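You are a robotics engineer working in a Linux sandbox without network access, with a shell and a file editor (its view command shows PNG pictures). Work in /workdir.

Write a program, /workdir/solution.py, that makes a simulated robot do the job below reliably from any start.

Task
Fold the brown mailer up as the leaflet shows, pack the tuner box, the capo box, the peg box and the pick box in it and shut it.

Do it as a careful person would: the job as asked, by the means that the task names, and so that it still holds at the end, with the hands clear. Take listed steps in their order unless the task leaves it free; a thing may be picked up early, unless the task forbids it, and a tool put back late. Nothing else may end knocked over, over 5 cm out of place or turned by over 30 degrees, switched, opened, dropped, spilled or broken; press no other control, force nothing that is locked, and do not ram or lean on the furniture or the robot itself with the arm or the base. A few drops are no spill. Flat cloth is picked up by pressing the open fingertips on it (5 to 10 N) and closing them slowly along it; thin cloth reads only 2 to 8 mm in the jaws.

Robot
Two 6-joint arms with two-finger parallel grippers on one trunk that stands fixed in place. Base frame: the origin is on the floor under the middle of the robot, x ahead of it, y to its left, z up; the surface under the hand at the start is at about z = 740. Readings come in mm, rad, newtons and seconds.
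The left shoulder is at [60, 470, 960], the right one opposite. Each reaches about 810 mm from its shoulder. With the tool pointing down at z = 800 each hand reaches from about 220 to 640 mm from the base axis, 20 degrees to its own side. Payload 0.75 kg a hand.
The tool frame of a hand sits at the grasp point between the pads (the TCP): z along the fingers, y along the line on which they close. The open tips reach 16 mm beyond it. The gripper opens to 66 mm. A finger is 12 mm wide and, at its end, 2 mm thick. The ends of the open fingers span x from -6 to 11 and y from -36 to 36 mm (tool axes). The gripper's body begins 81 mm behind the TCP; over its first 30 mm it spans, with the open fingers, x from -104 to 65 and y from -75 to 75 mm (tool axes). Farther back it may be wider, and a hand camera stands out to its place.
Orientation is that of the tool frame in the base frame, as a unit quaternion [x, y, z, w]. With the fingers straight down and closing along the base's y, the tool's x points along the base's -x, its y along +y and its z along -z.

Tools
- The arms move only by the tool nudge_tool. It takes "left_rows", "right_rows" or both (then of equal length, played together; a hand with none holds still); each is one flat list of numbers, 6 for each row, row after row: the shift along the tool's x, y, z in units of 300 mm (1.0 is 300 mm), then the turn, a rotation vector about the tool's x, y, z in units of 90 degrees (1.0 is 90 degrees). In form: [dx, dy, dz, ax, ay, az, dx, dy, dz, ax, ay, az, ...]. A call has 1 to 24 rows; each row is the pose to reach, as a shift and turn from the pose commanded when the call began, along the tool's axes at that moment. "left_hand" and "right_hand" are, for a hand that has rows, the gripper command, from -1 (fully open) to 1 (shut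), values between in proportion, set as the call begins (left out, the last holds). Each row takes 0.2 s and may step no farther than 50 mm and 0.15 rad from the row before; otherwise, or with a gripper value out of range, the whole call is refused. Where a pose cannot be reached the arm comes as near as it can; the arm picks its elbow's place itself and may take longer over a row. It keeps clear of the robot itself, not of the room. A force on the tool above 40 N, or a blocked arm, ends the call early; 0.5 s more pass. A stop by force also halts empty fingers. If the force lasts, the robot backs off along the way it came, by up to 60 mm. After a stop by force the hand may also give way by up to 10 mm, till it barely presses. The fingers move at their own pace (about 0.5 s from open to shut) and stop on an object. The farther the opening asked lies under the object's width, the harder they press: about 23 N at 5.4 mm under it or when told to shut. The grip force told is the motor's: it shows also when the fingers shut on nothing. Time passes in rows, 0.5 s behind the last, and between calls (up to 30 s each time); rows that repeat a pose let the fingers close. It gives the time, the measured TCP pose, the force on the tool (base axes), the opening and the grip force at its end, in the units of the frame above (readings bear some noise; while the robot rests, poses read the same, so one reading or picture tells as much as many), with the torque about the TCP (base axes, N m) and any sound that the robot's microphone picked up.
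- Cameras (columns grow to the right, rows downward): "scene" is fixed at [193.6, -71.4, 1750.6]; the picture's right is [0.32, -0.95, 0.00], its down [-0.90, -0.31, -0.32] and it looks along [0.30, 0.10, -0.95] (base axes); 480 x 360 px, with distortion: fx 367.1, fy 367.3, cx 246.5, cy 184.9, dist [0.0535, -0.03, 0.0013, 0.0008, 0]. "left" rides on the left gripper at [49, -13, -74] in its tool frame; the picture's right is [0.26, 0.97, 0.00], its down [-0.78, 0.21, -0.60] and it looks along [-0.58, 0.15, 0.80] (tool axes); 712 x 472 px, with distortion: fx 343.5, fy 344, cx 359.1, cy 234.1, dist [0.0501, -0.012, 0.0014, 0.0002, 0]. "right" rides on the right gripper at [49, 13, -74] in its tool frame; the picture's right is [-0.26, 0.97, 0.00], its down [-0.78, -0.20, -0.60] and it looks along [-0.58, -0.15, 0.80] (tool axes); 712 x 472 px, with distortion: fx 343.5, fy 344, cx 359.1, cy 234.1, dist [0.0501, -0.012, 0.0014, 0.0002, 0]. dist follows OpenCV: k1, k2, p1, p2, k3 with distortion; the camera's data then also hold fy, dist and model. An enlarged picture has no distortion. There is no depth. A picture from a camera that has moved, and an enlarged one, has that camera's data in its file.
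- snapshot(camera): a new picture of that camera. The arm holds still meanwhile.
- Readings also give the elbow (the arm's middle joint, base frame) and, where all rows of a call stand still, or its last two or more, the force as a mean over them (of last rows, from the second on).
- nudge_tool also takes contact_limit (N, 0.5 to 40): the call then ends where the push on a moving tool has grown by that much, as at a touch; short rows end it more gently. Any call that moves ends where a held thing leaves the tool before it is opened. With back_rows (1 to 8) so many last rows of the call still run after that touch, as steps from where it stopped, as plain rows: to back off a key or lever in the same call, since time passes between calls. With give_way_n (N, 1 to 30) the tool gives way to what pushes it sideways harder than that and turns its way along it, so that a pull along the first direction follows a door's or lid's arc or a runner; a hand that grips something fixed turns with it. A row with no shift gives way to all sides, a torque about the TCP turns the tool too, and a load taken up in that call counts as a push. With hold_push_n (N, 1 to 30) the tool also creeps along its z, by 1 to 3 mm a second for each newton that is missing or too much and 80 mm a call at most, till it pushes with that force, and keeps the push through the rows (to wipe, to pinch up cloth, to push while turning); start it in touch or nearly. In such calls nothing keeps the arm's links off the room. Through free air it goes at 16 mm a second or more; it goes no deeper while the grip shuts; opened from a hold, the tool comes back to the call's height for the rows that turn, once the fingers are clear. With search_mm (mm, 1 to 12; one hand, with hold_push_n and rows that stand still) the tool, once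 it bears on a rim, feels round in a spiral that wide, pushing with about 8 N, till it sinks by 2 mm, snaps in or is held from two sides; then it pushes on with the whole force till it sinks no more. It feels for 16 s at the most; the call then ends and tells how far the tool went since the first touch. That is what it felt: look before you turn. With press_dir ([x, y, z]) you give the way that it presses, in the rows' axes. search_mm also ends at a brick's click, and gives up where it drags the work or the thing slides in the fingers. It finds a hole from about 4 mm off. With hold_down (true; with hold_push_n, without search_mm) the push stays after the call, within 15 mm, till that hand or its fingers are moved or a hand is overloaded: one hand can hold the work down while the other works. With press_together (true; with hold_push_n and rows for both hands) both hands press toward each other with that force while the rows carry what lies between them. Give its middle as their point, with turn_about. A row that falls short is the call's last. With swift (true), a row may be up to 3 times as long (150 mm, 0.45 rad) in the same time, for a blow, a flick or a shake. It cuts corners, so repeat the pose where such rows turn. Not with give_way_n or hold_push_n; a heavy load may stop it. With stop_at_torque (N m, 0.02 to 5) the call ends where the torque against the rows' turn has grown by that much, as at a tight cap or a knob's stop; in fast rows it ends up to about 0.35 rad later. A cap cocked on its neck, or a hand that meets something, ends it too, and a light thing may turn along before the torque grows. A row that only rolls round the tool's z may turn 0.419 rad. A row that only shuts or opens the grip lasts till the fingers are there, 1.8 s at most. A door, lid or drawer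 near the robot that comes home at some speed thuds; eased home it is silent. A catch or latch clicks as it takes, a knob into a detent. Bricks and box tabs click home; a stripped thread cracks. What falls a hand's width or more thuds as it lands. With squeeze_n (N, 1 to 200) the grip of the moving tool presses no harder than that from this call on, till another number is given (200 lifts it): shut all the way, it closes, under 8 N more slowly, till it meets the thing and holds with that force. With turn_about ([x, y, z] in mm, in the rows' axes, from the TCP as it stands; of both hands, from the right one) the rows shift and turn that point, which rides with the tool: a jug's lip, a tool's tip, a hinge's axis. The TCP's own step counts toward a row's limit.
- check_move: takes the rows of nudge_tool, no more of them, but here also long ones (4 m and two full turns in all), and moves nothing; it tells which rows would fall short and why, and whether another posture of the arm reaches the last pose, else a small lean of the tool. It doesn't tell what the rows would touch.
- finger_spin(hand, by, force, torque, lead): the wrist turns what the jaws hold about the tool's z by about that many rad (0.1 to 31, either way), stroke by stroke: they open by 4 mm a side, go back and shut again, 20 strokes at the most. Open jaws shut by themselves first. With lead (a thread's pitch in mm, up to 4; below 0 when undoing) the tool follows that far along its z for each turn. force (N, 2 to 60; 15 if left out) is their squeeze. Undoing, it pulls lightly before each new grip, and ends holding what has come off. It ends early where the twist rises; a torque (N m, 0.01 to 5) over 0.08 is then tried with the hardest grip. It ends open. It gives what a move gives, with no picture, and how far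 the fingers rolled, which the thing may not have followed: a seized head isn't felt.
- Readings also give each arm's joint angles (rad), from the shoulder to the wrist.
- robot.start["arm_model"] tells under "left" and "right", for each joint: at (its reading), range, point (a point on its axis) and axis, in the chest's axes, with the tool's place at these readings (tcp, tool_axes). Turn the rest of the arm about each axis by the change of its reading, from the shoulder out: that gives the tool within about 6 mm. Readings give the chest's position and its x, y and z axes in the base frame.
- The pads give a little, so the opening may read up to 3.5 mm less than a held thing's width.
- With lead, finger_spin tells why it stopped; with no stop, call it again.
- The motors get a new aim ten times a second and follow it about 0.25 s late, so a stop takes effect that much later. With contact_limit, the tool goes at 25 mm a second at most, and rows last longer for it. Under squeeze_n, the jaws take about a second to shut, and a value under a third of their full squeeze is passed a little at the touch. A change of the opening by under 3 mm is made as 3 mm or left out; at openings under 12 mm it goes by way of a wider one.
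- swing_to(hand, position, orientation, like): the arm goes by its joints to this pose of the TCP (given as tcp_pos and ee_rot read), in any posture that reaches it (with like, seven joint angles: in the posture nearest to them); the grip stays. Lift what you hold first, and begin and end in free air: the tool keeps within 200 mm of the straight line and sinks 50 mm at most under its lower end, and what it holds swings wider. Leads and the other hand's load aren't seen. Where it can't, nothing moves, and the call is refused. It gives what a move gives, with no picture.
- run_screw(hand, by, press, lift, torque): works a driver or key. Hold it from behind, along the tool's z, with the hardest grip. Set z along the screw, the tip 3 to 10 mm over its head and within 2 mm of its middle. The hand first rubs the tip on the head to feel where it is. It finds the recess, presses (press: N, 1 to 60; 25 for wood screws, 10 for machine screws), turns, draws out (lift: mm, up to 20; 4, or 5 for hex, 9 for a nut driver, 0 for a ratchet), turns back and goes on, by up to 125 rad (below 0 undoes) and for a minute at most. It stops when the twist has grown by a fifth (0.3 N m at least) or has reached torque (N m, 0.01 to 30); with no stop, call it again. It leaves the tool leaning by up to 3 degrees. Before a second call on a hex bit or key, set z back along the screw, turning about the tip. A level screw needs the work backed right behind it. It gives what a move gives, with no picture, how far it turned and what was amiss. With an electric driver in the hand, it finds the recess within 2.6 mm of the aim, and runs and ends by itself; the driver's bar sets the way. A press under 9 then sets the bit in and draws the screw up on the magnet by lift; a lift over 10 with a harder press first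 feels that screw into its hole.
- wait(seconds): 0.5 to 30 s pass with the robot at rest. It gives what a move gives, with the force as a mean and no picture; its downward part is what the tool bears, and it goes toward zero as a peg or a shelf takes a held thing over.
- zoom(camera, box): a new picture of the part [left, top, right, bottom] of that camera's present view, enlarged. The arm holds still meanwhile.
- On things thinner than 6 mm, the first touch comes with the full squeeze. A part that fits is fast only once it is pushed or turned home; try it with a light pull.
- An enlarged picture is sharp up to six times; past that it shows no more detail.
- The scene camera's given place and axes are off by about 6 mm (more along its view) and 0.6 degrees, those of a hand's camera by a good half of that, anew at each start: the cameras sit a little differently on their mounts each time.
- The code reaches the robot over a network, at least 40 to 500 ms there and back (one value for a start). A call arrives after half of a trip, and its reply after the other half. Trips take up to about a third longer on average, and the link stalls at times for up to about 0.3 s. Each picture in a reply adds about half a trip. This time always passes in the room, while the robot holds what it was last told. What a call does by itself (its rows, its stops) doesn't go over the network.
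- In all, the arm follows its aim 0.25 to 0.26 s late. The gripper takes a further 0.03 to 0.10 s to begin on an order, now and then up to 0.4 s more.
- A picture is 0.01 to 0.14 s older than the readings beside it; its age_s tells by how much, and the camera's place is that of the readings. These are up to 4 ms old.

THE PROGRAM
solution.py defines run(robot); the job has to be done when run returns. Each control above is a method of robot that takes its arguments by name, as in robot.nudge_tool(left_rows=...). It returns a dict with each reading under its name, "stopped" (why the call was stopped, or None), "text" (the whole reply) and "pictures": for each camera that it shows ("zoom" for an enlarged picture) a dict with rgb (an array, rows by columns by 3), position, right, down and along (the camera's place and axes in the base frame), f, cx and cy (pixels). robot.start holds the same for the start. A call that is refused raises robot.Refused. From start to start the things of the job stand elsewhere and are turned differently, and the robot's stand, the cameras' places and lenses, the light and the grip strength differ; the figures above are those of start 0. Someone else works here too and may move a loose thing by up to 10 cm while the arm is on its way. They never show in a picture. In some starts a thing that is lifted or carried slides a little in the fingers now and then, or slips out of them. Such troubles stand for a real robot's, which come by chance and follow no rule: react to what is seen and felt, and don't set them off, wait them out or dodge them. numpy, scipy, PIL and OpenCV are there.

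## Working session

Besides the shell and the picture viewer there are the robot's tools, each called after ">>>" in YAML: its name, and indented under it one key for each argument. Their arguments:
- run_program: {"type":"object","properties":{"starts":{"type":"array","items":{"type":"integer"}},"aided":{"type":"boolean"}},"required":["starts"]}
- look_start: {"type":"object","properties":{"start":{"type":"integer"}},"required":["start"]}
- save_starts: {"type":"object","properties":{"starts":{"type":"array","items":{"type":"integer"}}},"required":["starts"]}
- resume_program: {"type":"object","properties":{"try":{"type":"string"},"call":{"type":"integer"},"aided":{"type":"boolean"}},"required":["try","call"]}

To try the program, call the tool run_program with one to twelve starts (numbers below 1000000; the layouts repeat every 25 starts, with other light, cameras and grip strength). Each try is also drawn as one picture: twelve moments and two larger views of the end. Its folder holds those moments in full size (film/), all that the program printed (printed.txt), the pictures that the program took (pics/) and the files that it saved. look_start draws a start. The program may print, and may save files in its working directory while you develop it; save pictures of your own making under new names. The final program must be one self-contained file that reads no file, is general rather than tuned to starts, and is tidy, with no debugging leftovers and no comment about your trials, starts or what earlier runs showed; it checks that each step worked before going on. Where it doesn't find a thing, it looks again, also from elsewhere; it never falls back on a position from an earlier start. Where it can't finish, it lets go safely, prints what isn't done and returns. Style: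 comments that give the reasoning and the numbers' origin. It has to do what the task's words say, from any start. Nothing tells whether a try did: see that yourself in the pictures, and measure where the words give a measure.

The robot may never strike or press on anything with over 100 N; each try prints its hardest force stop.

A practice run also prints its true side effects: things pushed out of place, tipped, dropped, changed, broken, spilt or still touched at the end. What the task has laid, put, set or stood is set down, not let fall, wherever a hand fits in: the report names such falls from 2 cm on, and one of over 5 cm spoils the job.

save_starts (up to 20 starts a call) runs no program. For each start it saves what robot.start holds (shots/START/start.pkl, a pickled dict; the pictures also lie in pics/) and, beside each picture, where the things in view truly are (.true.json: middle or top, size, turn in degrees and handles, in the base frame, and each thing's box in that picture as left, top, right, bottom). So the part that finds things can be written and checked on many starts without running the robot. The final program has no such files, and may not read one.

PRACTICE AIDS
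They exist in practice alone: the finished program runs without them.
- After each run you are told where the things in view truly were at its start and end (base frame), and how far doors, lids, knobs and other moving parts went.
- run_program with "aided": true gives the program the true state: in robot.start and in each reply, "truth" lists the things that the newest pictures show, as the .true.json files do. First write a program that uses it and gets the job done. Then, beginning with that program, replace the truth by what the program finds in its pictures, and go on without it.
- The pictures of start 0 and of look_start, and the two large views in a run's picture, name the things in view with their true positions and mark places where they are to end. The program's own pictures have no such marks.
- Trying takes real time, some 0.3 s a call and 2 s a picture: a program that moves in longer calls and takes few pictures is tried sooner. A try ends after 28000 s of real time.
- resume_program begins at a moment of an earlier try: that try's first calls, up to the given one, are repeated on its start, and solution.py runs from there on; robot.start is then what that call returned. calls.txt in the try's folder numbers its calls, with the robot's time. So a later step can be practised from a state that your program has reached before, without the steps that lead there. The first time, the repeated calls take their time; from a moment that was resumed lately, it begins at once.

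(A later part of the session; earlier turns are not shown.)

```bash
cd /workdir/w; cat src/i_lid.py src/j_job.py; cat dv.py; cat go.sh au.sh lg.sh l2.sh
```

```text
from h_boxes import *
# --------------------------------------------------------------------------
# The lid. Nothing latches it: it is held by its flap and wings pressing on
# the walls. So they are creased no farther than needed, and stay springy.
# --------------------------------------------------------------------------


class Closer(Packer):

    def shift_tray(self, goal):
        """Slide the erected mailer by its side walls."""
        R, start = leaning(4, 9, -V), self.mailer
        v = OUTER_V - 4

        def poses(*steps):
            return {s: [mailer.tcp(s, (ALONG, v, z), R, TIP) for mailer, z in steps] for s in HAND}

        self.mailer = start.but(**goal)
        self.swing(poses((start, 125), (start, 38), (self.mailer, 38)), jaws=dict.fromkeys(HAND, 40))
        self.move(poses((start, 38)), step=14)
        self.grip(dict.fromkeys(HAND, SHUT), squeeze_n=200)
        self.note(LEFT, 'walls'); self.note(RIGHT, 'walls')
        self.move(poses((self.mailer, 38)), step=6)
        self.grip(dict.fromkeys(HAND, 30))
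        self.move(poses((self.mailer, 110)), step=16)

    def crease_flap(self):
        """Take the flap between the jaws and turn it about its crease, which puts no force on the lid."""
        R = frame(-U * cos(52) - V * sin(52), -UP)

        def pose(flap, short=0, push=NO_PUSH):
            return self.mailer.but(flap=flap).riding(LEFT, 'flap', (FLAP_U + 12, 50), R, TIP + [0, 0, short], push)

        turn = [pose(a, 0, -4 * UP) for a in np.linspace(0, 100, 9)]
        self.swing({LEFT: [pose(0, 85), *turn]}, jaws={LEFT: 36})
        self.move({LEFT: [pose(0)]}, step=14)
        self.grip({LEFT: SHUT}, squeeze_n=200)
        self.note(LEFT, 'gripped')
        if not 1 < self.arm[LEFT].width < 6:
            raise Trouble('the fingers missed the flap')
        self.mailer['flap'] = 100
        self.move({LEFT: turn}, step=8)
        self.note(LEFT, 'turned')
        self.mailer['flap'] = 48
        self.move({LEFT: [pose(a) for a in (82, 65, 48)]}, turn=0.1)
        self.grip({LEFT: 22})
        self.move({LEFT: [pose(48, 70)]}, step=16)

    def on_wing(self, side, wing, lid, down=0, short=0, toe=8):
        """The jaws astride a wing from above, toed in to keep the two hands apart."""
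        toe, slant = toe * wing / 92, np.interp(wing, (0, 45), (8, 30))
        R = frame(-(U * cos(slant) + V * sin(slant)) * cos(toe) + UP * sin(toe), -UP)
        state = self.mailer.but(wingL=wing, wingR=wing, lid=lid)
        return state.riding(side, 'wing', (LID_U + 73, WING_V + 34), R, TIP + [0, 0, short], -down * UP)

    def tuck_wings(self):
        """Grip both wings, fold them, and lower the lid by them till they are between the side walls."""
        def both(*steps):
            return {side: [self.on_wing(side, *step) for step in steps] for side in HAND}

        def back_off(side, toe):
            out = moved(self.on_wing(side, 88, 52, 0, 31, toe), 4 * UP)
            self.move({side: [out, moved(out, self.mailer.axes() @ [0, 70 * side, 20])]}, step=12)
            self.note(side, 'off')

        def pressing(lid, bear=0, up=0):
            at, _ = self.on_panel('lid', (LID_U + 84, 30), lid=lid)
            return self.at(LEFT, at + (2 + up) * UP, leaning(32, 5, U), push=-bear * UP)

        rest, lid = min(self.mailer['wingL'], self.mailer['wingR']), self.mailer['lid']
        fold = [(wing, lid, 2) for wing in np.linspace(rest, 93, 7)]
        lower = [(93, a, np.interp(a, (0, 13, 26, 40), (3.5, 2.5, 1.7, 1.3))) for a in np.linspace(lid, 52, 6)]
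        self.swing({side: [moved(way[0], self.mailer.axes() @ [0, 45 * side, 25]), *way]
                    for side, way in both((rest, lid), *fold, *lower).items()}, jaws=dict.fromkeys(HAND, 30))
        self.move(both((rest, lid)), step=14)
        self.grip(dict.fromkeys(HAND, SHUT), squeeze_n=200)
        self.note(LEFT, 'gripped'); self.note(RIGHT, 'gripped')
        if not all(1 < arm.width < 6 for arm in self.arm.values()):
            raise Trouble('the fingers missed a wing')
        for steps in (fold, lower):
            self.mailer.update(wingL=93, wingR=93, lid=steps[-1][1])
            self.move(both(*steps), step=6, turn=0.06)
            self.note(LEFT, 'wings'); self.note(RIGHT, 'wings')
        # Let go from here, the lid would spring back so far that the wings jump out. So
        # the right hand keeps it down while the left one moves on top and creases it farther.
        self.move({LEFT: [self.on_wing(LEFT, 89, 52, toe=12)], RIGHT: [self.on_wing(RIGHT, 91, 52, 2.5, toe=0)]}, turn=0.04, jaws={LEFT: 11})
        self.note(LEFT, 'opened')
        back_off(LEFT, 12)
        self.swing({LEFT: [pressing(52, up=50), pressing(57.5)]}, jaws={LEFT: SHUT})
        self.move({LEFT: [pressing(52, up=10), pressing(52, 3)]}, step=8)
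        self.note(LEFT, 'on lid'); self.note(RIGHT, 'holds')
        self.move({RIGHT: [self.on_wing(RIGHT, 88, 52, toe=0)] * 3}, jaws={RIGHT: 11})
        back_off(RIGHT, 0)
        self.mailer.update(wingL=88, wingR=88, lid=57.5)
        self.move({LEFT: [pressing(a, 4) for a in (55, 57.5)]}, step=5)
        self.note(LEFT, 'pressed')
        self.park(RIGHT)
        self.robot.wait(seconds=4)
        self.move({LEFT: [pressing(a) for a in (57.5, 48, 38)] + [pressing(38, up=40)]}, step=4)
        self.mailer.update(lid=46, back=91)
        self.note(LEFT, 'off')

    def on_panel(self, panel, flat, **folds):
        """A point on the outside of a panel, and the way to push there, in the mailer's axes."""
        folds = dict(self.mailer, x=0, y=0, yaw=0, **folds)
        at = spot(panel, np.array([*flat, -CARD / 2]), **folds)
        return at, spot(panel, np.array([*flat, 1 - CARD / 2]), **folds) - at

    def tuck_flap(self):
        """The right fingertips, planted behind the mailer, keep it from sliding. Of the left
        ones, one folds the flap in and the other presses the lid down behind it."""
        width, v = 38, -54
        front, rear = (finger(width + 2, which) - [6.5, 0, 0] for which in (1, -1))

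        def axes(tilt):
            return frame((U * sin(tilt) - UP * cos(tilt)) * cos(24) - V * sin(24), -U * cos(tilt) - UP * sin(tilt))

        def straddle(lid, flap, tilt, back=0, down=0, up=0):
            at, _ = self.on_panel('flap', (FLAP_U + 34, v), lid=lid, flap=flap)
            return self.at(LEFT, at + up * UP, axes(tilt), front, back * U - down * UP)

        def pressing(lid, tilt, bear, up=0):
            at, inward = self.on_panel('lid', (LID_U + 68, v), lid=lid)
            return self.at(LEFT, at + up * UP, axes(tilt), finger(47, -1) - [6.5, 0, 0], bear * inward)

        def planted(lean):
            return [self.at(RIGHT, (WALL_U + 9 + back, 64 + out, z), leaning(45, lean, 0.25 * U - V), push=-f * UP)
                    for back, out, z, f in ((14, 45, 55, 0), (6, 6, 12, 0), (1, 0, 3, 0), (0, 0, 3, 11))]

        plant = self.first_in_reach(RIGHT, map(planted, (-24, -21, -18, -14)))
        lid, flap = np.clip(self.mailer['lid'] - 2, 38, 52), self.mailer['flap']
        fold = [straddle(lid, flap, 28)] + [straddle(max(lid, least), *rest) for least, *rest in (
            (42, 62, 28, 0.8, 1.3), (44, 80, 28, 2, 1.8), (46, 100, 20, 2.5, 2), (46, 117, 12, 2.2, 2.5))]
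        # Friction makes the two tips a firm grip on the corner, so the hand has to turn with the lid.
        entry = [straddle(a, 117, a - 35, 0.5, 3) for a in (54, 61, 68)]
        self.swing({RIGHT: plant, LEFT: [straddle(lid, flap, 28, up=60), *fold, *entry]}, jaws={RIGHT: SHUT, LEFT: width})
        self.move({RIGHT: plant[1:], LEFT: [straddle(lid, flap, 28, up=12)]})
        self.note(RIGHT, 'planted')
        for steps, state in ((fold, (48, 117)), (entry, (69, 117))):
            self.mailer.update(lid=state[0], flap=state[1])
            self.move({LEFT: steps}, step=5)
            self.note(LEFT, 'flap', front); self.note(RIGHT, 'stop')
        self.mailer.update(lid=72, flap=100)
        self.move({LEFT: [pressing(70, 22, 4), pressing(72, 4, 4)]}, step=4, jaws={LEFT: 45})
        self.note(LEFT, 'in', rear)
        self.mailer.update(lid=90, flap=89)
        self.move({LEFT: [pressing(a, 0, 6) for a in (78, 86)]}, step=4)
        self.note(LEFT, 'down', rear)
        self.move({LEFT: [pressing(86, 0, 0, up) for up in (0, 10, 60)], RIGHT: [moved(plant[-1], 0), plant[1], plant[0]]}, step=8)
        self.note(LEFT, 'off')

    def press_lid(self):
        """Press the lid home near its front edge. Returns how high it then stands there."""
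        R, (at, _) = leaning(25, 0, -V), self.on_panel('lid', (FLAP_U - 16, 0), lid=90)
        way = [self.at(LEFT, at + z * UP, R, push=-f * UP) for z, f in ((70, 0), (14, 0), (4, 3), (0, 10))]
        self.swing({LEFT: way}, jaws={LEFT: SHUT})
        self.move({LEFT: way[1:]}, step=8)
        self.note(LEFT, 'pressed')
        self.robot.wait(seconds=8)
        proud = self.tip_at(LEFT)[2] - at[2]
        self.mailer.update(lid=90, flap=90)
        self.move({LEFT: [moved(way[-1], 0), way[1], way[0]]}, step=8)
        self.note(LEFT, 'off')
        return proud
from i_lid import *
# --------------------------------------------------------------------------
# The job. Every step begins from the state last seen and does what is left
# of its work, so after a mishap it can simply be run again.
# --------------------------------------------------------------------------
FOR_SIDES = dict(x=398.0, y=0.0, yaw=0.0)
FOR_LID = dict(x=453.0, y=-18.0, yaw=-4.0)
SHUT_LID = dict(lid=90, flap=89, wingL=88, wingR=88)


class Job(Closer):

    def is_at(self, goal, x=5, y=10, yaw=3):
        return all(abs(self.mailer[k] - goal[k]) < most for k, most in zip(POSE, (x, y, yaw)))

    def bring_to(self, goal, *tolerance, **spread):
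        """Slide the mailer, its side panels still flat, to where the hands can do the next folds."""
        for _ in range(5):
            if self.is_at(goal, *tolerance):
                return
            self.slide(goal)
            self.park()
            self.track(x=10, y=10, yaw=5, **spread)
        raise Trouble('the mailer could not be slid into reach')

    def get_ready(self, again):
        self.park()
        self.calibrate()

    def make_room(self, again):
        self.clear_table()

    def make_end_walls(self, again):
        if again:
            self.track(*(dict(tipped=0, front=front, back=back) for front in (0, 22, 45, 65, 85) for back in (0, 20, 50, 85)),
                       profile=True, front=8, back=8)
        else:
            self.mailer = self.look_for_blank()[0]
        if self.mailer['back'] < 70:
            self.bring_to(FOR_FRONT)
            self.fold_front()
            self.fold_back()
            self.park()
            # From above, an upright front wall is edge on and its angle can't be fitted.
            self.mailer['front'] = 85
            self.track(dict(back=45), dict(front=45), profile=True, x=15, y=15, yaw=8, back=8)
        if min(self.mailer['front'], self.mailer['back']) < 70:
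            raise Trouble('the front and back wall do not stand')

    def make_ears(self, again):
        ears = {side: [wall + 'ear' + TAG[side] for wall in ('front', 'back')] for side in HAND}
        if again:
            self.track(back=8)
        self.bring_to(FOR_SIDES, 12, 15, 4, back=4)
        for side in (RIGHT, LEFT):
            if min(self.mailer[ear] for ear in ears[side]) < 45:
                self.pin(-side)
                self.mailer.update(dict.fromkeys(ears[side], 0))
                self.fold_ears(side)
                self.park(side)
                self.unpin(-side)
                self.park(-side)
                self.track(*({ear: 0} for ear in ears[side]), front=6, back=8)
        if min(self.mailer[ear] for side in HAND for ear in ears[side]) < 45:
            raise Trouble('an ear is not folded in')

    def make_side(self, side, again):
        tag = TAG[side]
        stages = [side_folds(*folds, tag) for folds in ((0, 0), (0, 12), (35, 15), (45, 60), (55, 110))]
        if again:
            self.track(*stages, **{'outer' + tag: 8})
        self.pin(-side)
        if self.mailer['outer' + tag] < 22:
            self.crease_inner_wall(side)
            if side == LEFT:
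                self.stand_walls(side)
            self.raise_side(side)
        self.roll_side(side)
        self.park(side)
        self.mailer.update({'back': 89, 'front': 89, 'frontear' + tag: 90, 'backear' + tag: 90})
        self.track(*stages, x=12, y=12, yaw=5)
        if self.mailer['outer' + tag] < 85:
            raise Trouble('the %s side wall came open' % HAND[side])

    def make_left(self, again):
        self.make_side(LEFT, again)

    def make_right(self, again):
        self.make_side(RIGHT, again)

    def fill(self, again):
        if again:
            self.track()
        self.pack()

    def place_for_lid(self):
        for _ in range(3):
            self.shift_tray(FOR_LID)
            self.park()
            self.track()
            if self.is_at(FOR_LID, 6, 8, 3):
                return
        raise Trouble('the mailer could not be slid into reach')

    def make_flap(self, again):
        self.track(dict(flap=0), dict(flap=48))
        if not self.is_at(FOR_LID, 6, 8, 3):
            self.place_for_lid()
        if self.mailer['flap'] < 30:
            self.crease_flap()
            self.park(LEFT)
            self.track(dict(flap=0), lid=3)
        if self.mailer['flap'] < 30:
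            raise Trouble('the flap is not creased')

    def look_at_lid(self):
        wings = [dict(wingL=a, wingR=a) for a in (0, 48, 88)]
        self.track(SHUT_LID, dict(wings[0], lid=0, flap=48), dict(wings[1], lid=15, flap=48), dict(wings[1], lid=15, flap=75),
                   *(dict(wings[2], lid=lid, flap=flap) for lid, flap in ((46, 45), (46, 70), (62, 45), (77, 42))),
                   profile=True, x=8, lid=6)

    def shut(self, again):
        if again:
            self.look_at_lid()
        if self.mailer['wingL'] < 80:
            self.tuck_wings()
            self.park()
            self.look_at_lid()
        if self.mailer['wingL'] < 80:
            raise Trouble('the wings did not stay in')
        if self.mailer['flap'] < 80:
            self.tuck_flap()
            self.park()
            self.look_at_lid()
        if self.mailer['flap'] < 80 or self.mailer['lid'] < 84:
            raise Trouble('the lid is not shut')

    def clear_hands(self):
        """Stop pushing, let go of what is held, draw back along the fingers, and park."""
        for side, arm in self.arm.items():
            now = Pose(*arm.pose())
            holds = arm.squeeze > 4 and arm.width > 1
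            self.move({side: [now] * 3}, jaws={side: min(arm.width + 14, OPEN)} if holds else None)
            for back, up in ((75, 40), (50, 50), (30, 60), (30, 20), (0, 60), (0, 0)):
                way = [now, withdrawn(now, back), moved(withdrawn(now, back), up * UP)]
                wrist = withdrawn(way[1], 200).p
                if (wrist[0] > DECK_X + 8 or wrist[2] > DECK_Z + 55) and arm.can_follow(arm.wanted, way):
                    self.move({side: way}, step=12)
                    break
        for side in HAND:
            self.park(side)

    def attempt(self, step, tries=3):
        """Run a step till it works. Returns whether it did; the hands are left clear if not."""
        for count in range(tries):
            try:
                step(count > 0)
                return True
            except (Trouble, self.robot.Refused) as trouble:
                print('Trouble:', trouble)
            for _ in range(3):
                try:
                    self.clear_hands()
                    break
                except (Trouble, self.robot.Refused) as trouble:
                    print('Trouble:', trouble)
        return False


STEPS = ['get_ready', 'make_room', 'make_end_walls', 'make_ears', 'make_left', 'make_right', 'fill', 'make_flap', 'shut']
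"""development harness"""
import sys,os,pickle,time
sys.path.insert(0,'/workdir/w/src')
import glob,importlib
_last=sorted(os.path.basename(f)[:-3] for f in glob.glob('/workdir/w/src/?_*.py'))[-1]
globals().update({k:v for k,v in vars(importlib.import_module(_last)).items() if not k.startswith('__')})
np.set_printoptions(precision=1,suppress=True,linewidth=200)
SH={'front wall':'front','back wall':'back','lid':'lid','tuck flap':'flap','lid flap':'flap'}
for s,t in (('left','L'),('right','R')):
    SH.update({s+' outer wall':'outer'+t,s+' wall top':'top'+t,s+' inner wall':'inner'+t,s+' front ear':'frontear'+t,s+' back ear':'backear'+t,s+' lid wing':'wing'+t})
def angles(T): return {SH.get(t['name'][13:],t['name'][13:]):t['now'] for t in T or [] if 'now' in t}
def true_pose(T):
    m=[t for t in T or [] if t['name']=='brown mailer']
    if not m: return None
    m=m[0]; yaw=(m['yaw']+180)%180-90
    return dict(x=m['centre'][0],y=m['centre'][1],yaw=yaw,z=m['centre'][2],tilt=m['tilt'])
ONLY=[]
def short(k): return k.replace('backear','bE').replace('frontear','fE').replace('inner','in').replace('outer','out')
def tell(T):
    p=true_pose(T)
    return ' '.join(f'{short(k)}={v:.0f}' for k,v in sorted(angles(T).items()) if abs(v)>0.9 and (not set(ONLY)-{'cmd'} or k in ONLY))+(f" @{p['x']:.0f},{p['y']:.0f},{p['yaw']:.0f}"+(f" z{p['z']:.0f} tilt{p['tilt']}" if p['tilt'] or p['z']>742 else '') if p else '')
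class Spy:
    """wraps the robot: counts calls, keeps the last truth"""
    def __init__(s,r,n=0): s.r=r; s.start=r.start; s.Refused=r.Refused; s.n=n; s.truth=r.start.get('truth'); s.t=r.start.get('t',0); s.known={}; s.log=[]
    def __getattr__(s,k):
        if k.startswith('__'): raise AttributeError(k)
        f=getattr(s.r,k)
        def call(**kw):
            r=f(**kw); s.n+=1; s.t=r.get('t',s.t)
            if r.get('truth'): s.truth=r['truth']; s.known.update(angles(s.truth))
            if r.get('stopped'): print('  !! call',s.n,'STOP',r['stopped'])
            odd=[l for l in r["text"].split("\n") if not l.startswith(("stops so far","stopped in",'t:','left_','right_','chest','scene','zoom','left:','right:','left joints','right joints'))]
            if odd and k not in('snapshot','zoom'): print('  !! call',s.n,' | '.join(odd)[:200])
            return r
        return call
def show(g,side,m,tag='',tip=(2.5,0,16.)):
    a=g.arm[side]; p,R=a.pose(); P,S,_=a.aim(); tip=np.array(tip)*[1,side,1]; A=m.axes()
    print(f"{g.robot.n:3d} {tag} {a.name[0]} tip",m.local(p+R@tip),'lag',A.T@(P+S@tip-p-R@tip),'F',np.round(A.T@a.force),'w',a.width,'sq',getattr(a,'squeeze',0),tell(g.robot.truth))
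def full(g,tag=''): g.overview(); print(f'{g.robot.n:3d} {tag} TRUE',tell(g.robot.truth))
def mark(g,name,**extra):
    """remember the program state so that a later try can resume here"""
    r=g.robot; g.robot=None
    pickle.dump((g,r.n,r.known,extra),open(f'mark_{name}.pkl','wb')); g.robot=r; print(f'== mark {name} call {r.n}')
def resumed(robot,run,name):
    g,n,known,extra=pickle.load(open(f'/workdir/runs/{run}/mark_{name}.pkl','rb')); g.robot=Spy(robot,n); g.robot.known=known
    for a in g.arm.values(): a.__dict__.setdefault('push',NO_PUSH)
    return g,extra
def drawn(sight,m,scale=1,wire=False):
    im=cv2.resize(sight.camera['rgb'],None,fx=scale,fy=scale,interpolation=cv2.INTER_CUBIC)[:,:,::-1].copy()
    b=Border(m,sight.camera); px,f,v=b.match(sight,3); good=f&(np.linalg.norm(px-b.pixels,axis=1)<1.5)
    for p,g_,v_ in zip(b.pixels,good,v):
        if abs(p).max()<5000: cv2.circle(im,tuple(int(x) for x in ((p+.5)*scale-.5)*8),8,(0,255,0) if g_ else (0,0,255) if v_ else (255,128,0),-1,cv2.LINE_AA,3)
    return im
def sheet(ims,cols,name='/workdir/w/a.png'):
    H=max(i.shape[0] for i in ims);W=max(i.shape[1] for i in ims); o=[]
    for i in ims: z=np.zeros((H,W,3),np.uint8); z[:i.shape[0],:i.shape[1]]=i; o.append(z)
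    while len(o)%cols: o.append(np.zeros((H,W,3),np.uint8))
    cv2.imwrite(name,np.vstack([np.hstack(o[r:r+cols]) for r in range(0,len(o),cols)]))
def arr(c): return dict(c,**{k:np.array(c[k],float) for k in('position','right','down','along')})
def st(m): return ' '.join(f'{k}={v:.1f}' if k in POSE else f'{k}={v:.0f}' for k,v in m.items() if k in POSE or abs(v)>1)
def seen(g,tag='',**spread):
    s=g.track(**spread); print(f'{g.robot.n:3d} {tag} SEEN',st(g.mailer),'agree %d %.2f'%agreement([s],g.mailer),'| TRUE',tell(g.robot.truth)); return s
def keep(g,name,s=None,m=None):
    s=s or g.mailer_view(); pickle.dump((s.camera,m or g.mailer,g.robot.truth),open(f'pic_{name}.pkl','wb')); return s
def verbose(): Folder.note=lambda g,side,tag='',tip=TIP: show(g,side,g.mailer,tag,tip)
verbose()

SHOTS=[]
def tipshot(g,side,tip=TIP,half=60,cam=None,tag=''):
    a=g.arm[side]; p,R=a.pose(); c=g.arm[cam or side]
    camera=c.camera(g.robot.r.start['pictures'].get(c.name) or g.hand_view(c.side).camera)
    x,y=project(camera,p+R@(tip*[1,side,1]))
    im=g.robot.zoom(camera=c.name,box=[int(x-half),int(y-half*.66),int(x+half),int(y+half*.66)])['pictures']['zoom']['rgb']
    im=cv2.resize((255*(im/255.)**.7).astype(np.uint8)[:,:,::-1],(480,318),interpolation=cv2.INTER_AREA)
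    cv2.putText(im,f'{g.robot.n} {tag}',(3,14),0,0.5,(0,0,255),1); SHOTS.append(im); sheet(SHOTS,3)

def watch(g,side,eye,target,roll=0):
    """put a hand's camera at eye (mailer axes), looking at target"""
    a=g.arm[side]; E=g.mailer.point(eye); T=g.mailer.point(target); al=unit(T-E); r=unit(np.cross(al,UP)); view=np.column_stack([r,np.cross(al,r),al])@rot_z(roll)
    R=view@a.mount[1].T; return Pose(E-R@a.mount[0],R)
def peek(g,side,at,half=60,tag=''):
    c=g.arm[side]; S=g.robot.r.start['pictures']
    if c.name not in S: S[c.name]=g.hand_view(side).camera
    x,y=project(c.camera(S[c.name]),g.mailer.point(at))
    im=g.robot.zoom(camera=c.name,box=[int(x-half),int(y-half*.66),int(x+half),int(y+half*.66)])['pictures']['zoom']['rgb']
    im=cv2.resize((255*(im/255.)**.7).astype(np.uint8)[:,:,::-1],(480,318),interpolation=cv2.INTER_AREA)
    cv2.putText(im,f'{g.robot.n} {tag}',(3,14),0,0.5,(0,0,255),1); SHOTS.append(im); sheet(SHOTS,3)
TOP=[c for c in list(globals().values()) if isinstance(c,type) and issubclass(c,Folder)][-1]
_resumed=resumed
def resumed(robot,run,name):
    g,e=_resumed(robot,run,name); g.__class__=TOP; g.__dict__.setdefault('heard',[]); g.__dict__.setdefault('parking',dict(PARKED)); return g,e

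LOG=[]
def logging():
    send=Arms.send; take=Arms.take
    def t(self,reply): self._reply=reply; return take(self,reply)
    def f(self,paths,**o):
        r=send(self,paths,**o); R=self.__dict__.pop('_reply')
        if not r[1]:
            for s in paths:
                a=self.arm[s]; LOG.append((s,a.command,a.q,a.wanted,a.push,a.force,1000*np.array(R[a.name+'_ft_torque'])))
            pickle.dump(LOG,open('log.pkl','wb'))
        return r
    Arms.send=f; Arms.take=t
_mark=mark
def mark(g,name,**e): g.__dict__.pop('_reply',None); _mark(g,name,**e)
def rejoin(robot,run,name,n,**state):
    """program state of a mark, arms as they now are"""
    g,_=resumed(robot,run,name); g.robot.n=n; g.mailer.update(state)
    for a in g.arm.values(): a.read(robot.start); a.wanted=a.q; a.push=NO_PUSH; a.command=a.q+lead(a.side,a.q)
    for a in g.arm.values(): g.synchronise(a)
    return g
def boxes(g):
    g.overview(); p=true_pose(g.robot.truth); m=Mailer(p) if p else g.mailer
    print('   boxes',' | '.join(f"{t['name'][:3]} {np.array(t['centre'])} uvz{m.local(np.array(t['centre']))} yaw{(t['yaw']+180)%180-90:.0f} tilt{t['tilt']}" for t in g.robot.truth or [] if t['name'].endswith(' box')),tell(g.robot.truth))

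_track=Eyes.track; _mv=Eyes.mailer_view; _sv=Eyes.side_view; LAST=[None]
def _m(g,*a): LAST[:]=[_mv(g,*(a or [g.mailer]))]; return LAST[0]
def _s(g): LAST.append(_sv(g)); return LAST[-1]
Eyes.mailer_view=_m; Eyes.side_view=_s
def _t(g,*o,**k):
    n=g.robot.n; before=g.mailer; _track(g,*o,**k)
    print(f'{g.robot.n:3d} TRACK/{g.robot.n-n}',st(g.mailer),'agree',' '.join('%.2f/%d'%(agreement([s],g.mailer)[1],mismatch(s,g.mailer)) for s in LAST),'| TRUE',tell(g.robot.truth))
    pickle.dump(([s.camera for s in LAST],before,g.mailer,g.robot.truth,dict(g.robot.known),o,k),open(f'pic_{g.robot.n:03d}.pkl','wb'))
Folder.track=_t
def refind(g):
    m=g.mailer; s=g.overview(); t=time.time(); f=find_mailer(s,m.but(x=m['x']+70,y=m['y']-60,yaw=m['yaw']+25),range(-48,49,4))
    print('   refind off by',np.array([f[k]-m[k] for k in POSE]),'%.1fs'%(time.time()-t))
TEST=dict(refind=True)
def drive(robot,run=None,after=None,until=None,**state):
    """run the job's steps, from the mark left by step `after` of an earlier try"""
    import traceback
    g=resumed(robot,run,after)[0] if run else TOP(Spy(robot)); log=[]
    if state: g.mailer.update(state)
    after={'pack':'fill','clear_table':'make_room','place_for_sides':'make_end_walls'}.get(after,after)
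    def wrapped(name):
        def step(again):
            try: getattr(g,name)(again)
            except (Trouble,g.robot.Refused) as e:
                log.append(f'[{name}@{g.robot.n}: {str(e)[:50]}]'); print('XX',g.robot.n,[f'{f.name}:{f.lineno}' for f in traceback.extract_tb(e.__traceback__)[1:]]); raise
        return step
    try:
        for name in STEPS[STEPS.index(after)+1 if after else 0:]:
            t=g.robot.t
            if not g.attempt(wrapped(name)): log.append('GAVE UP '+name); break
            if TEST['refind']: refind(g)
            mark(g,name); log.append(f'{name}@{g.robot.n}')
            print('##',name,'%.0fs'%(g.robot.t-t),tell(g.robot.truth))
            if name==until: break
    except Exception as e:
        traceback.print_exc(file=sys.stdout); log.append(f'CRASH {name}: {e}')
    print('\n'*3+' '*1500); print(' '.join(log)); print(' '.join(f'{short(k)}={v:.0f}' for k,v in sorted(g.robot.known.items())))
    return g

def which(robot,pattern):
    """the run and mark whose arms and camera match the resumed moment"""
    best=[]
    for f in glob.glob(f'/workdir/runs/{pattern}/mark_*.pkl'):
        g=pickle.load(open(f,'rb'))[0]
        d=sum(np.abs(np.delete(np.array(robot.start[a.name+'_joint angles']),2)-a.q).sum() for a in g.arm.values())
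        best.append((d+abs(g.__dict__.get('t_mark',robot.start['t'])-robot.start['t'])*1e-3,f))
    return sorted(best)
def auto(robot,pattern,after,until=None,**state):
    c=[f for d,f in which(robot,pattern) if f.endswith(f'mark_{after}.pkl')]
    run=c[0].split('/')[-2]; print('resuming',run,after); return drive(robot,run,after,until,**state)
#!/bin/bash
# go.sh [args of drive]
cat > /workdir/solution.py <<EOF
import sys
sys.path.insert(0,'/workdir/w')
from col import *
def run(robot):
    drive(robot${1:+,$1})
EOF
#!/bin/bash
cat > /workdir/solution.py <<EOF
import sys
sys.path.insert(0,'/workdir/w')
from col import *
def run(robot):
    auto(robot,$1)
EOF
#!/bin/bash
# lg.sh run [grep pattern] [width]
grep -v '^\.\.\.' /workdir/runs/$1/printed.txt | sed -E 's/wing[LR]=-?[0-2] //g; s/  +/ /g; s/\[ /[/g; s/\. / /g; s/\.\]/]/g; s/ sq [0-9.]+//' | grep -E "${2:-.}" | grep -v '^ *$' | cut -c1-${3:-165}
#!/bin/bash
/workdir/w/lg.sh $1 "${2:-.}" 400 | sed -E 's/(bE|fE|in|out|top|frontear|backear|outer|inner)[LR]=[0-9]+ //g' | grep -v '^== ' | cut -c1-${3:-170}
```

```bash
cd /workdir/w; cat col.py; ./l2.sh 084_start0 '^4[5-9]|^5|XX|Trouble' 200
```

```text
"""dev only: clearances between hands, card, table and deck"""
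from dv import *
from scipy.spatial import ConvexHull
import itertools
def box(x,y,z): return np.array(list(itertools.product(x,y,z)),float)
def hand_parts(w,side=1):
    P={}
    for s,n in ((1,'f+'),(-1,'f-')):
        pts=[]
        for back,yi,yo,x0,x1 in ((0,0,2.5,-4,9),(55,4.8,28,-22,27),(72,6.3,32,-28,32),(90,8,34,-28,32)):
            pts+=[(x,s*(w/2+y),16-back) for x in (x0,x1) for y in (yi,yo)]
        P[n]=np.array(pts)
    P['bar']=box((-24,24),(-77,77),(-106,-76))
    P['cam']=box((20,66),(-13*side-16,-13*side+16),(-100,-66))
    P['dummy']=np.vstack([box((-104,-55),(-24,24),(-150,-95)),box((-25,),(-24,24),(-160,-120))])
    P['motor']=box((-32,32),(-38,38),(-225,-106))
    return P
def dense(v,step=5):
    h=ConvexHull(v); out=[]
    for a,b,c in v[h.simplices]:
        n=int(max(np.linalg.norm(a-b),np.linalg.norm(a-c),np.linalg.norm(b-c))/step)+1
        i,j=np.mgrid[:n+1,:n+1].reshape(2,-1); k=i+j<=n
        out.append(a+np.outer(i[k]/n,b-a)+np.outer(j[k]/n,c-a))
    return np.unique(np.round(np.vstack(out),1),axis=0)
_c={}
def parts(w,side):
    key=(round(w),side)
    if key not in _c: _c[key]={n:(v,np.unique(np.round(ConvexHull(v).equations,5),axis=0),dense(v,7)) for n,v in hand_parts(key[0],side).items()}
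    return _c[key]
def panel_points():
    out={}
    for n,(_,_,_,o) in PANELS.items():
        o=np.array(o,np.float32); lo,hi=o.min(0),o.max(0)
        G=[p for p in np.mgrid[lo[0]:hi[0]:4.,lo[1]:hi[1]:4.].reshape(2,-1).T if cv2.pointPolygonTest(o,tuple(map(float,p)),False)>0]
        for a,b in zip(o,np.roll(o,-1,0)): G+=list(np.linspace(a,b,int(np.linalg.norm(a-b)/2)+2))
        G=np.array(G); out[n]=np.c_[G,np.zeros(len(G))]
    return out
PP=panel_points()
def sdf(eq,pts): return (pts@eq[:,:3].T+eq[:,3]).max(1)
def clear(m,poses,widths,g=None,limit=12,tipfree=0):
    """list of (gap, hand part, thing) under limit"""
    out=[]; pl=m.placed() if m is not None else {}
    for side,pose in poses.items():
        p,R=pose[:2]; t=TAG[side]
        for n,(v,eq,d) in parts(widths[side],side).items():
            W=d@R.T+p; far=d[:,2]<16-tipfree
            for pn,(Rp,tp) in pl.items():
                loc=(PP[pn]@Rp.T+tp-p)@R
                if tipfree and n[0]=='f': loc=loc[loc[:,2]<16-tipfree]
                if len(loc): out.append((sdf(eq,loc).min()-1.5,t+n,pn))
            out.append((W[far,2].min()-TABLE,t+n,'table'))
            out.append((np.maximum(W[:,0]-176,W[:,2]-834).min(),t+n,'deck'))
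            if side==LEFT and RIGHT in poses:
                p2,R2=poses[RIGHT][:2]
                for n2,(v2,eq2,d2) in parts(widths[RIGHT],RIGHT).items(): out.append((sdf(eq2,(W-p2)@R2).min(),t+n,'R'+n2))
        if g is not None:
            q=g.arm[side].joints_for(pose)
            if q is None: out.append((-99,t,'REACH'))
            elif abs(q[4])<0.3: out.append((0,t,'wrist-singular'))
            elif q[2]<0.45: out.append((0,t,'stretched'))
    return sorted(o for o in out if o[0]<limit)
def fmt(c,n=7): return ' '.join(f'{a}/{b}:{d:.0f}' for d,a,b in c[:n])
def faces(m,poses,widths):
    F=[]
    for pn,(R,t) in m.placed().items():
        o=np.array(PANELS[pn][3]); F.append((np.c_[o,np.zeros(len(o))]@R.T+t,(90,140,190)))
    for side,pose in poses.items():
        p,R=pose[:2]
        for n,(v,eq,d) in parts(widths[side],side).items():
            W=v@R.T+p
            for s in ConvexHull(v).simplices: F.append((W[s],(200,120,90) if side==LEFT else (110,190,110)))
    F.append((np.array([[176,-300,834],[176,300,834],[120,300,834],[120,-300,834.]]),(120,120,120)))
    return F
def render(m,poses,widths,az=-60,el=30,scale=.9,size=(420,340),tag=''):
    d=-np.array([cos(el)*cos(az),cos(el)*sin(az),sin(el)]); r=unit(np.cross(d,UP)); dn=np.cross(d,r); c=m.point([20,0,70])
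    W,H=size; im=np.full((H,W,3),235,np.uint8); zb=np.full((H,W),1e9); yy,xx=np.mgrid[:H,:W]
    for P,col in faces(m,poses,widths):
        q=np.c_[(P-c)@r*scale+W/2,(P-c)@dn*scale+H/2,(P-c)@d]
        n=np.sum(np.cross(q,np.roll(q,-1,0)),0)
        if abs(n[2])<1e-3: continue
        k=np.zeros((H,W),np.uint8); cv2.fillPoly(k,[np.round(q[:,:2]*8).astype(np.int32)],1,8,3)
        e=np.zeros((H,W),np.uint8)
        if len(P)>3: cv2.polylines(e,[np.round(q[:,:2]*8).astype(np.int32)],True,1,1,8,3)
        z=np.clip(q[0,2]-(n[0]*(xx-q[0,0])+n[1]*(yy-q[0,1]))/n[2],q[:,2].min(),q[:,2].max()); k=((k|e)>0)&(z<zb)
        N=unit(np.sum(np.cross(P,np.roll(P,-1,0)),0)); sh=.55+.45*abs(N@unit([.3,.5,.8]))
        im[k]=np.array(col)*sh; im[k&(e>0)]=30; zb[k]=z[k]
    cv2.putText(im,tag,(3,14),0,.5,(0,0,255),1); return im
def wire(im,camera,pose,w,side,scale=1):
    p,R=pose[:2]
    for n,(v,eq,d) in parts(w,side).items():
        px=(project(camera,v@R.T+p)*scale).astype(np.int32); cv2.polylines(im,[cv2.convexHull(px)],True,(0,255,0),1)
    return im

class DryRobot:
    n=0; truth=None; known={}
def dry(g,limit=8,ignore=(),tipfree=14):
    """make g move without a robot, printing clearances"""
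    g.robot=DryRobot(); g.ignore=set(ignore); g.frames=[]
    def play(self,paths,jaws=None,**o):
        for s,w in (jaws or {}).items(): self.arm[s].width=w or getattr(self,'shut_width',0)
        n=max(map(len,paths.values())); worst={}; q4=9
        for k in sorted(set(range(0,n,2))|{n-1}):
            for s,p in paths.items(): self.arm[s].q=self.arm[s].wanted=p[min(k,len(p)-1)][0]; self.arm[s].push=p[-1][1]
            for d,a,b in clear(self.mailer,{s:self.arm[s].pose() for s in HAND},{s:self.arm[s].width for s in HAND},None,limit,tipfree):
                if b not in self.ignore and d<worst.get((a,b),(99,))[0]: worst[a,b]=(d,k)
        jump=max(np.abs(np.diff([q for q,_ in p],axis=0)).max() if len(p)>1 else 0 for p in paths.values())
        q4=min(abs(q[4]) for p in paths.values() for q,_ in p); q2=min(q[2] for p in paths.values() for q,_ in p)
        w=sorted((d,k,a,b) for (a,b),(d,k) in worst.items())
        import inspect; f=[f for f in inspect.stack() if f.function not in('play','move','swing','grip','tilt','park','tj')][0]
        print(f'{f.function}:{f.lineno} n={n}',' '.join(f'{a}/{b}:{d:.0f}@{k}' for d,k,a,b in w[:6]),('JUMP%.2f'%jump if jump>.25 else ''),('q4=%.2f'%q4 if q4<.3 else ''),('q2=%.2f'%q2 if q2<.55 else ''))
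    Arms.play=play
    for a in g.arm.values(): a.in_step=True
    Folder.note=lambda g,side,tag='',tip=TIP: g.frames.append((tag,Mailer(g.mailer),{s:g.arm[s].pose() for s in HAND},{s:g.arm[s].width for s in HAND}))
    return g
def load(run,name):
    g=pickle.load(open(f'/workdir/runs/{run}/mark_{name}.pkl','rb'))[0]
    g.__class__=TOP; g.__dict__.setdefault('parking',dict(PARKED)); Folder.track=lambda g,**k:None; Folder.overview=lambda g:None; DryRobot.wait=lambda s,**k:None
    return g
def film(g,cols=3,pick=None,**k): sheet([render(m,p,w,tag=t,**k) for t,m,p,w in g.frames if not pick or t in pick],cols)

def margins(g,steps):
    """least distance to a joint limit, least |q4|, over these steps, without a robot"""
    g.robot=DryRobot(); rec={}
    def play(self,paths,jaws=None,**o):
        for s,w in (jaws or {}).items(): self.arm[s].width=w or 2.0
        import inspect; f=[f.function for f in inspect.stack()[:5]]
        for s,p in paths.items():
            Q=np.array([q for q,_ in p]); self.arm[s].q=self.arm[s].wanted=Q[-1]; self.arm[s].push=p[-1][1]
            if 'swing' in f: continue
            d=np.minimum(Q-LOW,HIGH-Q).min(0); d[2]=min(d[2],Q[:,2].min()-.25); r=rec.setdefault(TAG[s],[9,0,9])
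            if d.min()<r[0]: r[:2]=round(float(d.min()),2),int(d.argmin())
            r[2]=round(float(min(r[2],np.abs(Q[:,4]).min())),2)
    Arms.play=play; Folder.note=lambda *a,**k:None; Eyes.free_line=Arms.free_line; out=[]
    for a in g.arm.values(): a.in_step=True
    for s in steps:
        rec={}
        try: getattr(g,s)(); out.append(f'{s}:'+' '.join(f'{k}{v[0]:.2f}(q{v[1]})w{v[2]:.2f}' for k,v in rec.items()))
        except Trouble as e: out.append(f'{s}: FAIL {e}')
    return ' | '.join(out)
XX 210 ['make_ears:65']
Trouble: an ear is not folded in
453 TRACK/1 x=451.1 yaw=-4.2 y=-17.7 front=89 back=89 flap=48 lid=2 agree 0.51/2764 | TRUE flap=48 @452,-14,-4
457 gripped l tip [56.5 116.7 132.6] lag [-0.7 -0.6 -1.3] F [-3 1 0] w 1.9 flap=48 @452,-14,-4
457 gripped r tip [54.7 -115.9 134 ] lag [1.1 -0.2 -2.7] F [-7 -5 -0] w 1.9 flap=48 @452,-14,-4
459 wings l tip [21.5 80.8 131.6] lag [0.3 -0.4 -0.7] F [-2 3 3] w 3.0 flap=48 lid=2 wingL=90 wingR=90 @452,-14,-4 z742 tilt1
459 wings r tip [21.8 -79.9 133 ] lag [0 -0.4 -2 ] F [-3 -3 4] w 3.0 flap=48 lid=2 wingL=90 wingR=90 @452,-14,-4 z742 tilt1
460 wings l tip [-22.8 81.4 75.4] lag [1.2 -1.1 2.4] F [-1 1 0] w 3.0 wingL=89 wingR=90 @455,-14,-3
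460 wings r tip [-23.4 -80.4 76.4] lag [1.8 0.1 1.4] F [-0 -2 2] w 2.9 wingL=89 wingR=90 @455,-14,-3
461 opened l tip [-22.4 83.3 75.9] lag [0.7 -0.6 1.9] F [-2 2 -0] w 11.1 wingL=88 wingR=91 @452,-13,-1
XX 461 ['shut:126', 'tuck_wings:88', 'back_off:63', 'move:288', 'follow:174']
Trouble: the left hand cannot reach [396 140 849]
472 TRACK/4 x=451.2 yaw=-2.2 y=-17.3 front=89 back=89 flap=75 lid=19 wingL=48 wingR=48 agree 0.35/1609 0.42/16773 | TRUE flap=43 wingL=50 wingR=53 @452,-13,-2
475 gripped l tip [9.7 103.9 122.9] lag [0.1 1 -3.1] F [-0 -1 2] w 0.0 wingL=50 wingR=53 @458,-15,-2
475 gripped r tip [11.2 -106 121.7] lag [-1.4 1.2 -1.9] F [-1 -3 1] w 0.0 wingL=50 wingR=53 @458,-15,-2
XX 475 ['shut:126', 'tuck_wings:79']
Trouble: the fingers missed a wing
485 TRACK/4 x=457.5 yaw=-1.9 y=-19.9 front=89 back=89 flap=75 lid=22 wingL=48 wingR=48 agree 0.35/1276 0.44/16893 | TRUE flap=43 wingL=50 wingR=53 @458,-15,-2
488 gripped l tip [7.1 105.4 122 ] lag [-0.8 -0.6 -5 ] F [-1 3 2] w 0.0 wingL=50 wingR=54 @465,-20,-1
488 gripped r tip [9 -106.4 119 ] lag [-2.7 1.6 -2 ] F [-2 -2 2] w 0.0 wingL=50 wingR=54 @465,-20,-1
XX 488 ['shut:126', 'tuck_wings:79']
Trouble: the fingers missed a wing
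```

```bash
cd /workdir/w; for s in 0 2 4 6 12 14; do echo "== $s"; ./lg.sh 084_start$s 'XX|Trouble|STOP|!!' 200 | grep -v 'heard' | head -20; done
```

```text
== 0
XX 210 ['make_ears:65']
Trouble: an ear is not folded in
XX 461 ['shut:126', 'tuck_wings:88', 'back_off:63', 'move:288', 'follow:174']
Trouble: the left hand cannot reach [396 140 849]
XX 475 ['shut:126', 'tuck_wings:79']
Trouble: the fingers missed a wing
XX 488 ['shut:126', 'tuck_wings:79']
Trouble: the fingers missed a wing
== 2
 !! call 269 STOP stopped in row 3 (left hand): the held thing left the tool; the commanded pose is now the measured one
 !! call 333 STOP stopped in row 4 (right hand): the held thing left the tool; the commanded pose is now the measured one
 !! call 337 STOP stopped in row 4 (right hand): the held thing left the tool; the commanded pose is now the measured one
== 4
 !! call 194 left hand out of reach, approached as far as the arm can: row 10 (row 10: the arm can't take that pose from this posture; short by 29.0 mm and 0.105 rad)
 !! call 259 STOP stopped in row 3 (left hand): the held thing left the tool; the commanded pose is now the measured one
 !! call 260 STOP stopped (left hand): the held thing left the tool; the commanded pose is now the measured one
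 !! call 260 stopped (left hand): the held thing left the tool; the commanded pose is now the measured one
== 6
XX 133 ['make_end_walls:42', 'fold_back:217', 'swing:306']
Trouble: the right hand cannot work at [502 -91 845]
XX 240 ['make_ears:65']
Trouble: an ear is not folded in
 !! call 323 STOP stopped in row 4 (left hand): the held thing left the tool; the commanded pose is now the measured one
== 12
 !! call 226 STOP stopped in row 8 (left hand): the force on the tool passed its limit at 41 N (the readings are from after the stop); the commanded pose is now the measured one
 !! call 481 left hand out of reach, approached as far as the arm can: row 13 (row 13: the arm can't take that pose from this posture; short by 4.0 mm and 0.017 rad)
== 14
XX 213 ['make_ears:65']
Trouble: an ear is not folded in
```

```bash
cd /workdir/w; for s in 0 6 14; do echo "== $s"; ./lg.sh 084_start$s 'TRACK' 330 | sed -n 1,8p | grep -E 'backear' ; done; ./l2.sh 084_start12 '^(9|1[0-9])[0-9] |^22[0-9]|XX|!!' 150 | head -70
```

```text
== 0
191 TRACK/1 x=396.2 yaw=-0.2 y=6.1 front=79 back=76 backearR=84 agree 0.73/2345 | TRUE fEL=-7 fER=82 @397,9,0
210 TRACK/1 x=396.1 yaw=-0.2 y=6.0 front=69 back=75 backearR=84 frontearL=84 backearL=84 agree 0.79/1370 | TRUE fEL=82 fER=82 @397,9,0
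217 TRACK/1 x=396.1 yaw=-0.2 y=6.1 front=69 back=75 backearR=84 frontearL=84 backearL=84 agree 0.80/1116 | TRUE fEL=82 fER=82 @397,9,0
236 TRACK/1 x=397.3 yaw=-0.2 y=4.5 front=66 back=75 frontearR=84 backearR=84 frontearL=84 backearL=84 agree 0.81/1162 | TRUE fEL=82 fER=78 @398,8,0
== 6
221 TRACK/1 x=394.8 yaw=0.3 y=6.6 front=81 back=75 backearR=84 agree 0.83/8711 | TRUE fEL=-27 fER=77 @400,4,0
240 TRACK/1 x=396.0 yaw=-0.4 y=4.2 front=73 back=75 backearR=84 frontearL=84 backearL=84 agree 0.82/8399 | TRUE fEL=79 fER=77 @401,2,-1
== 14
193 TRACK/1 x=395.9 yaw=-0.5 y=3.8 front=69 back=76 frontearR=84 backearR=84 agree 0.90/17252 | TRUE bER=87 fER=86 @403,3,0
213 TRACK/1 x=396.7 yaw=-0.5 y=4.4 front=72 back=75 frontearR=84 backearR=84 backearL=84 agree 0.94/17113 | TRUE bER=87 fER=86 @404,4,0
220 TRACK/1 x=396.8 yaw=-0.5 y=4.4 front=72 back=75 frontearR=84 backearR=84 backearL=84 agree 0.94/17122 | TRUE bER=87 fER=86 @404,4,0
240 TRACK/1 x=396.8 yaw=-0.6 y=4.6 front=66 back=75 frontearR=84 backearR=84 frontearL=84 backearL=84 agree 0.91/17078 | TRUE bER=87 fER=86 @404,4,0
101 TRACK/1 x=352.2 yaw=-1.4 y=66.9 agree 0.99/112 | TRUE @357,63,-2
109 TRACK/1 x=347.7 yaw=-5.1 y=69.6 agree 0.99/119 | TRUE @353,65,-6
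117 TRACK/1 x=347.1 yaw=-6.2 y=69.8 agree 0.98/109 | TRUE @352,66,-7
125 TRACK/1 x=346.7 yaw=-6.5 y=69.8 agree 0.99/103 | TRUE @352,65,-7
127 down l tip [-84.6 60.7 3.2] lag [0.4 -0.7 -1 ] F [-3 3 7] w 65.7 @352,65,-7
128 at edge l tip [-74.5 62.2 3.6] lag [-2.7 -2.2 -0.2] F [-2 2 3] w 58.7 @359,64,-8
129 pressed l tip [-74.2 62.1 1.9] lag [-0.7 -2.1 -0.2] F [-6 4 19] w 59.1 @359,64,-8
131 pinched l tip [-74.8 62 2.1] lag [-0.1 -2 -0.5] F [-3 1 20] w 57.5 @359,64,-8
133 up l tip [-61.8 61 25.7] lag [-0.8 -1 1.4] F [-14 4 27] w 55.4 front=54 @359,64,-8
136 level l tip [-77.5 58.6 1.9] lag [-0.2 1.4 -0.4] F [3 -4 17] w 63.1 front=23 @361,64,-8
138 pinched l tip [-73.7 61.7 2 ] lag [-4 -1.7 -0.4] F [3 -2 16] w 48.9 front=23 @358,65,-7
140 up l tip [-59.5 61.3 23 ] lag [-0.5 -1.3 0.6] F [-16 5 28] w 46.5 front=79 @360,63,-8
143 level l tip [-72.5 60.8 2.1] lag [-0.7 -0.8 -0.3] F [-1 1 16] w 54.9 front=38 @361,63,-8
145 pinched l tip [-64.5 64.3 3.4] lag [-8.8 -4.3 -1.6] F [4 -0 15] w 2.9 front=81 @344,69,-7
146 shut l tip [-64.7 62.6 3.7] lag [0.2 -2.6 -0.8] F [-1 3 10] w 2.2 front=85 @344,68,-6
149 pinned r tip [20 -50.6 3 ] lag [2 0.6 1 ] F [-1 0 8] w 0.0 front=85 @344,67,-6
150 outside l tip [-64.3 59.6 38.5] lag [4.4 0.4 4.8] F [-1 -1 -3] w 34.4 front=75 @347,66,-8
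151 over l tip [-17.6 58.9 24.8] lag [-1.2 1.1 -2.9] F [-4 0 12] w 35.4 front=141 fEL=-12 fER=-12 @351,66,-10
152 over l tip [-16.9 58.7 23.9] lag [-1.9 1.3 -2 ] F [-6 -1 14] w 35.4 front=143 fEL=-18 fER=-18 @351,66,-10
154 back l tip [-60.7 61.6 41.1] lag [-0.7 -1.6 2.1] F [-0 -0 -1] w 34.2 front=85 fEL=-9 fER=-9 @351,66,-10
156 gripped l tip [-52.7 61.3 6.6] lag [-2.8 -1.3 -0.1] F [3 -3 0] w 2.0 front=89 fEL=-9 fER=-9 @345,67,-7
158 lifted l tip [-55.4 61.9 64.3] lag [0.1 -0.4 2.3] F [-1 0 -3] w 2.0 front=82 fEL=-9 fER=-9 @344,68,-7 z789 tilt11
161 under r tip [159.1 -104.8 4.8] lag [-8.5 7.5 0.8] F [0 -2 -1] w 50.3 back=2 front=81 fEL=-9 lid=2 wingR=3 @348,71,-5 z787 tilt12
162 carried r tip [141.9 -70.5 -6 ] lag [1.8 2.3 6.1] F [1 1 -3] w 50.1 back=2 front=103 fEL=-9 lid=1 wingR=3 @347,70,-5 z758 tilt17
166 over l tip [19.7 -8.6 3.7] lag [1.2 -1.4 1.7] F [-1 3 -0] w 0.0 back=2 front=85 fEL=-9 fER=-9 lid=1 @350,70,-6 z760 tilt17
167 break l tip [16.9 -8.5 2.1] lag [0.3 -1.5 0.8] F [1 3 8] w 0.0 back=18 front=85 fEL=-9 fER=-9 lid=3 @351,71,-6 z752 tilt11
167 break r tip [138.7 -68.2 19.5] lag [2.2 0 3.3] F [-2 -1 -5] w 50.7 back=18 front=85 fEL=-9 fER=-9 lid=3 @351,71,-6 z752 tilt11
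168 break l tip [13.8 -7.4 -0.4] lag [1.9 -2.6 3.5] F [1 2 6] w 0.0 back=38 front=85 fEL=-9 fER=-9 lid=4 @349,72,-7 z743 tilt1
168 break r tip [131.7 -69 39.3] lag [0.8 0.8 4.9] F [4 2 -6] w 50.5 back=38 front=85 fEL=-9 fER=-9 lid=4 @349,72,-7 z743 tilt1
169 break l tip [14 -8.9 5.4] lag [1 -1.1 -2.4] F [-5 5 20] w 0.0 back=44 front=85 fEL=-9 fER=-9 lid=5 @349,71,-7
169 break r tip [121.6 -70.9 63.8] lag [-6 2.8 2.1] F [5 2 -6] w 50.5 back=44 front=85 fEL=-9 fER=-9 lid=5 @349,71,-7
170 gripped r tip [108.5 -72.3 76.9] lag [-3.8 0.3 -2.4] F [-0 1 1] w 2.2 back=55 front=85 fEL=-9 fER=-9 lid=3 @349,70,-8
171 up r tip [94.7 -73.9 83.9] lag [-3.4 1.9 -2.1] F [4 -0 1] w 2.2 back=63 front=85 fEL=-9 fER=-9 lid=5 @349,69,-9
172 up r tip [79.3 -73.6 89.4] lag [-2.5 1.6 -2.5] F [6 0 4] w 2.2 back=73 front=85 fER=-9 lid=4 @349,69,-9
173 up r tip [62.7 -73.1 92.2] lag [-1.1 1.1 -2.9] F [3 -3 9] w 2.4 back=84 front=85 fER=-9 lid=5 @349,69,-9
174 up r tip [44 -72.3 91.3] lag [2.3 0.3 -2.3] F [-1 -8 14] w 2.5 back=96 front=85 fER=-9 lid=3 @349,69,-9
177 alone r tip [44.7 -71.9 91.7] lag [1.6 -0.1 -2.6] F [-0 -3 14] w 2.4 back=96 front=85 fER=-9 lid=3 @349,70,-9
178 drag r tip [20.5 -68.1 87.5] lag [10.7 -3.9 -1.4] F [-4 -5 13] w 2.7 back=109 front=85 fER=-9 @344,68,-6
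179 drag r tip [-4.6 -62.5 76.9] lag [21.5 -9.5 3.7] F [-1 5 8] w 3.4 back=125 front=85 fER=-9 lid=-4 wingR=-5 @344,68,-5
180 drag r tip [-15 -63.9 66.4] lag [18.7 -8.1 6.3] F [1 4 5] w 3.4 back=136 bER=-2 front=85 fER=-9 lid=-5 wingR=-4 @343,61,1
181 drag r tip [-21.5 -65.8 59.1] lag [13.7 -6.2 3.5] F [3 2 6] w 3.5 back=140 bER=-7 front=85 fER=-9 wingR=-4 @341,60,2
182 drag r tip [-27.3 -65.8 50.3] lag [9.9 -6.2 0.4] F [2 0 9] w 3.9 back=144 bER=-16 front=85 fER=-9 lid=7 wingR=-7 @341,60,2
183 held r tip [-27.3 -65.8 50.3] lag [9.9 -6.2 0.4] F [2 0 9] w 3.9 back=146 bER=-24 front=85 fER=-9 lid=3 wingR=-6 @341,60,3
184 back r tip [56.7 -68.7 91.4] lag [3.4 -3.3 -2 ] F [-3 -0 2] w 2.2 back=86 bER=-10 front=85 fER=-9 lid=1 @345,56,2
186 off r tip [65.1 -140.6 119.8] lag [-1.2 1.2 2.3] F [3 2 -1] w 30.2 back=86 bER=-10 front=85 fER=-9 lid=1 @345,56,2
192 TRACK/4 x=340.0 yaw=2.5 y=60.2 front=85 back=86 agree 0.67/4667 0.54/16289 | TRUE back=86 bEL=-10 front=85 fEL=-9 lid=1 @345,56,2
221 TRACK/1 x=398.9 yaw=-0.8 y=5.1 front=67 back=77 agree 0.84/5852 | TRUE bEL=-10 fEL=-8 @404,-1,-1
 !! call 226 STOP stopped in row 8 (left hand): the force on the tool passed its limit at 41 N (the readings are from after the stop); the commanded p
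229 at ear l tip [-85.8 126.1 5.8] lag [-0.5 -3.1 -3.4] F [-9 13 15] w 0.3 back=77 front=80 fEL=-8 @404,0,-1
 !! call 303 heard: click, click
 !! call 365 heard: click, click
 !! call 481 left hand out of reach, approached as far as the arm can: row 13 (row 13: the arm can't take that pose from this posture; short by 4.0 mm
```

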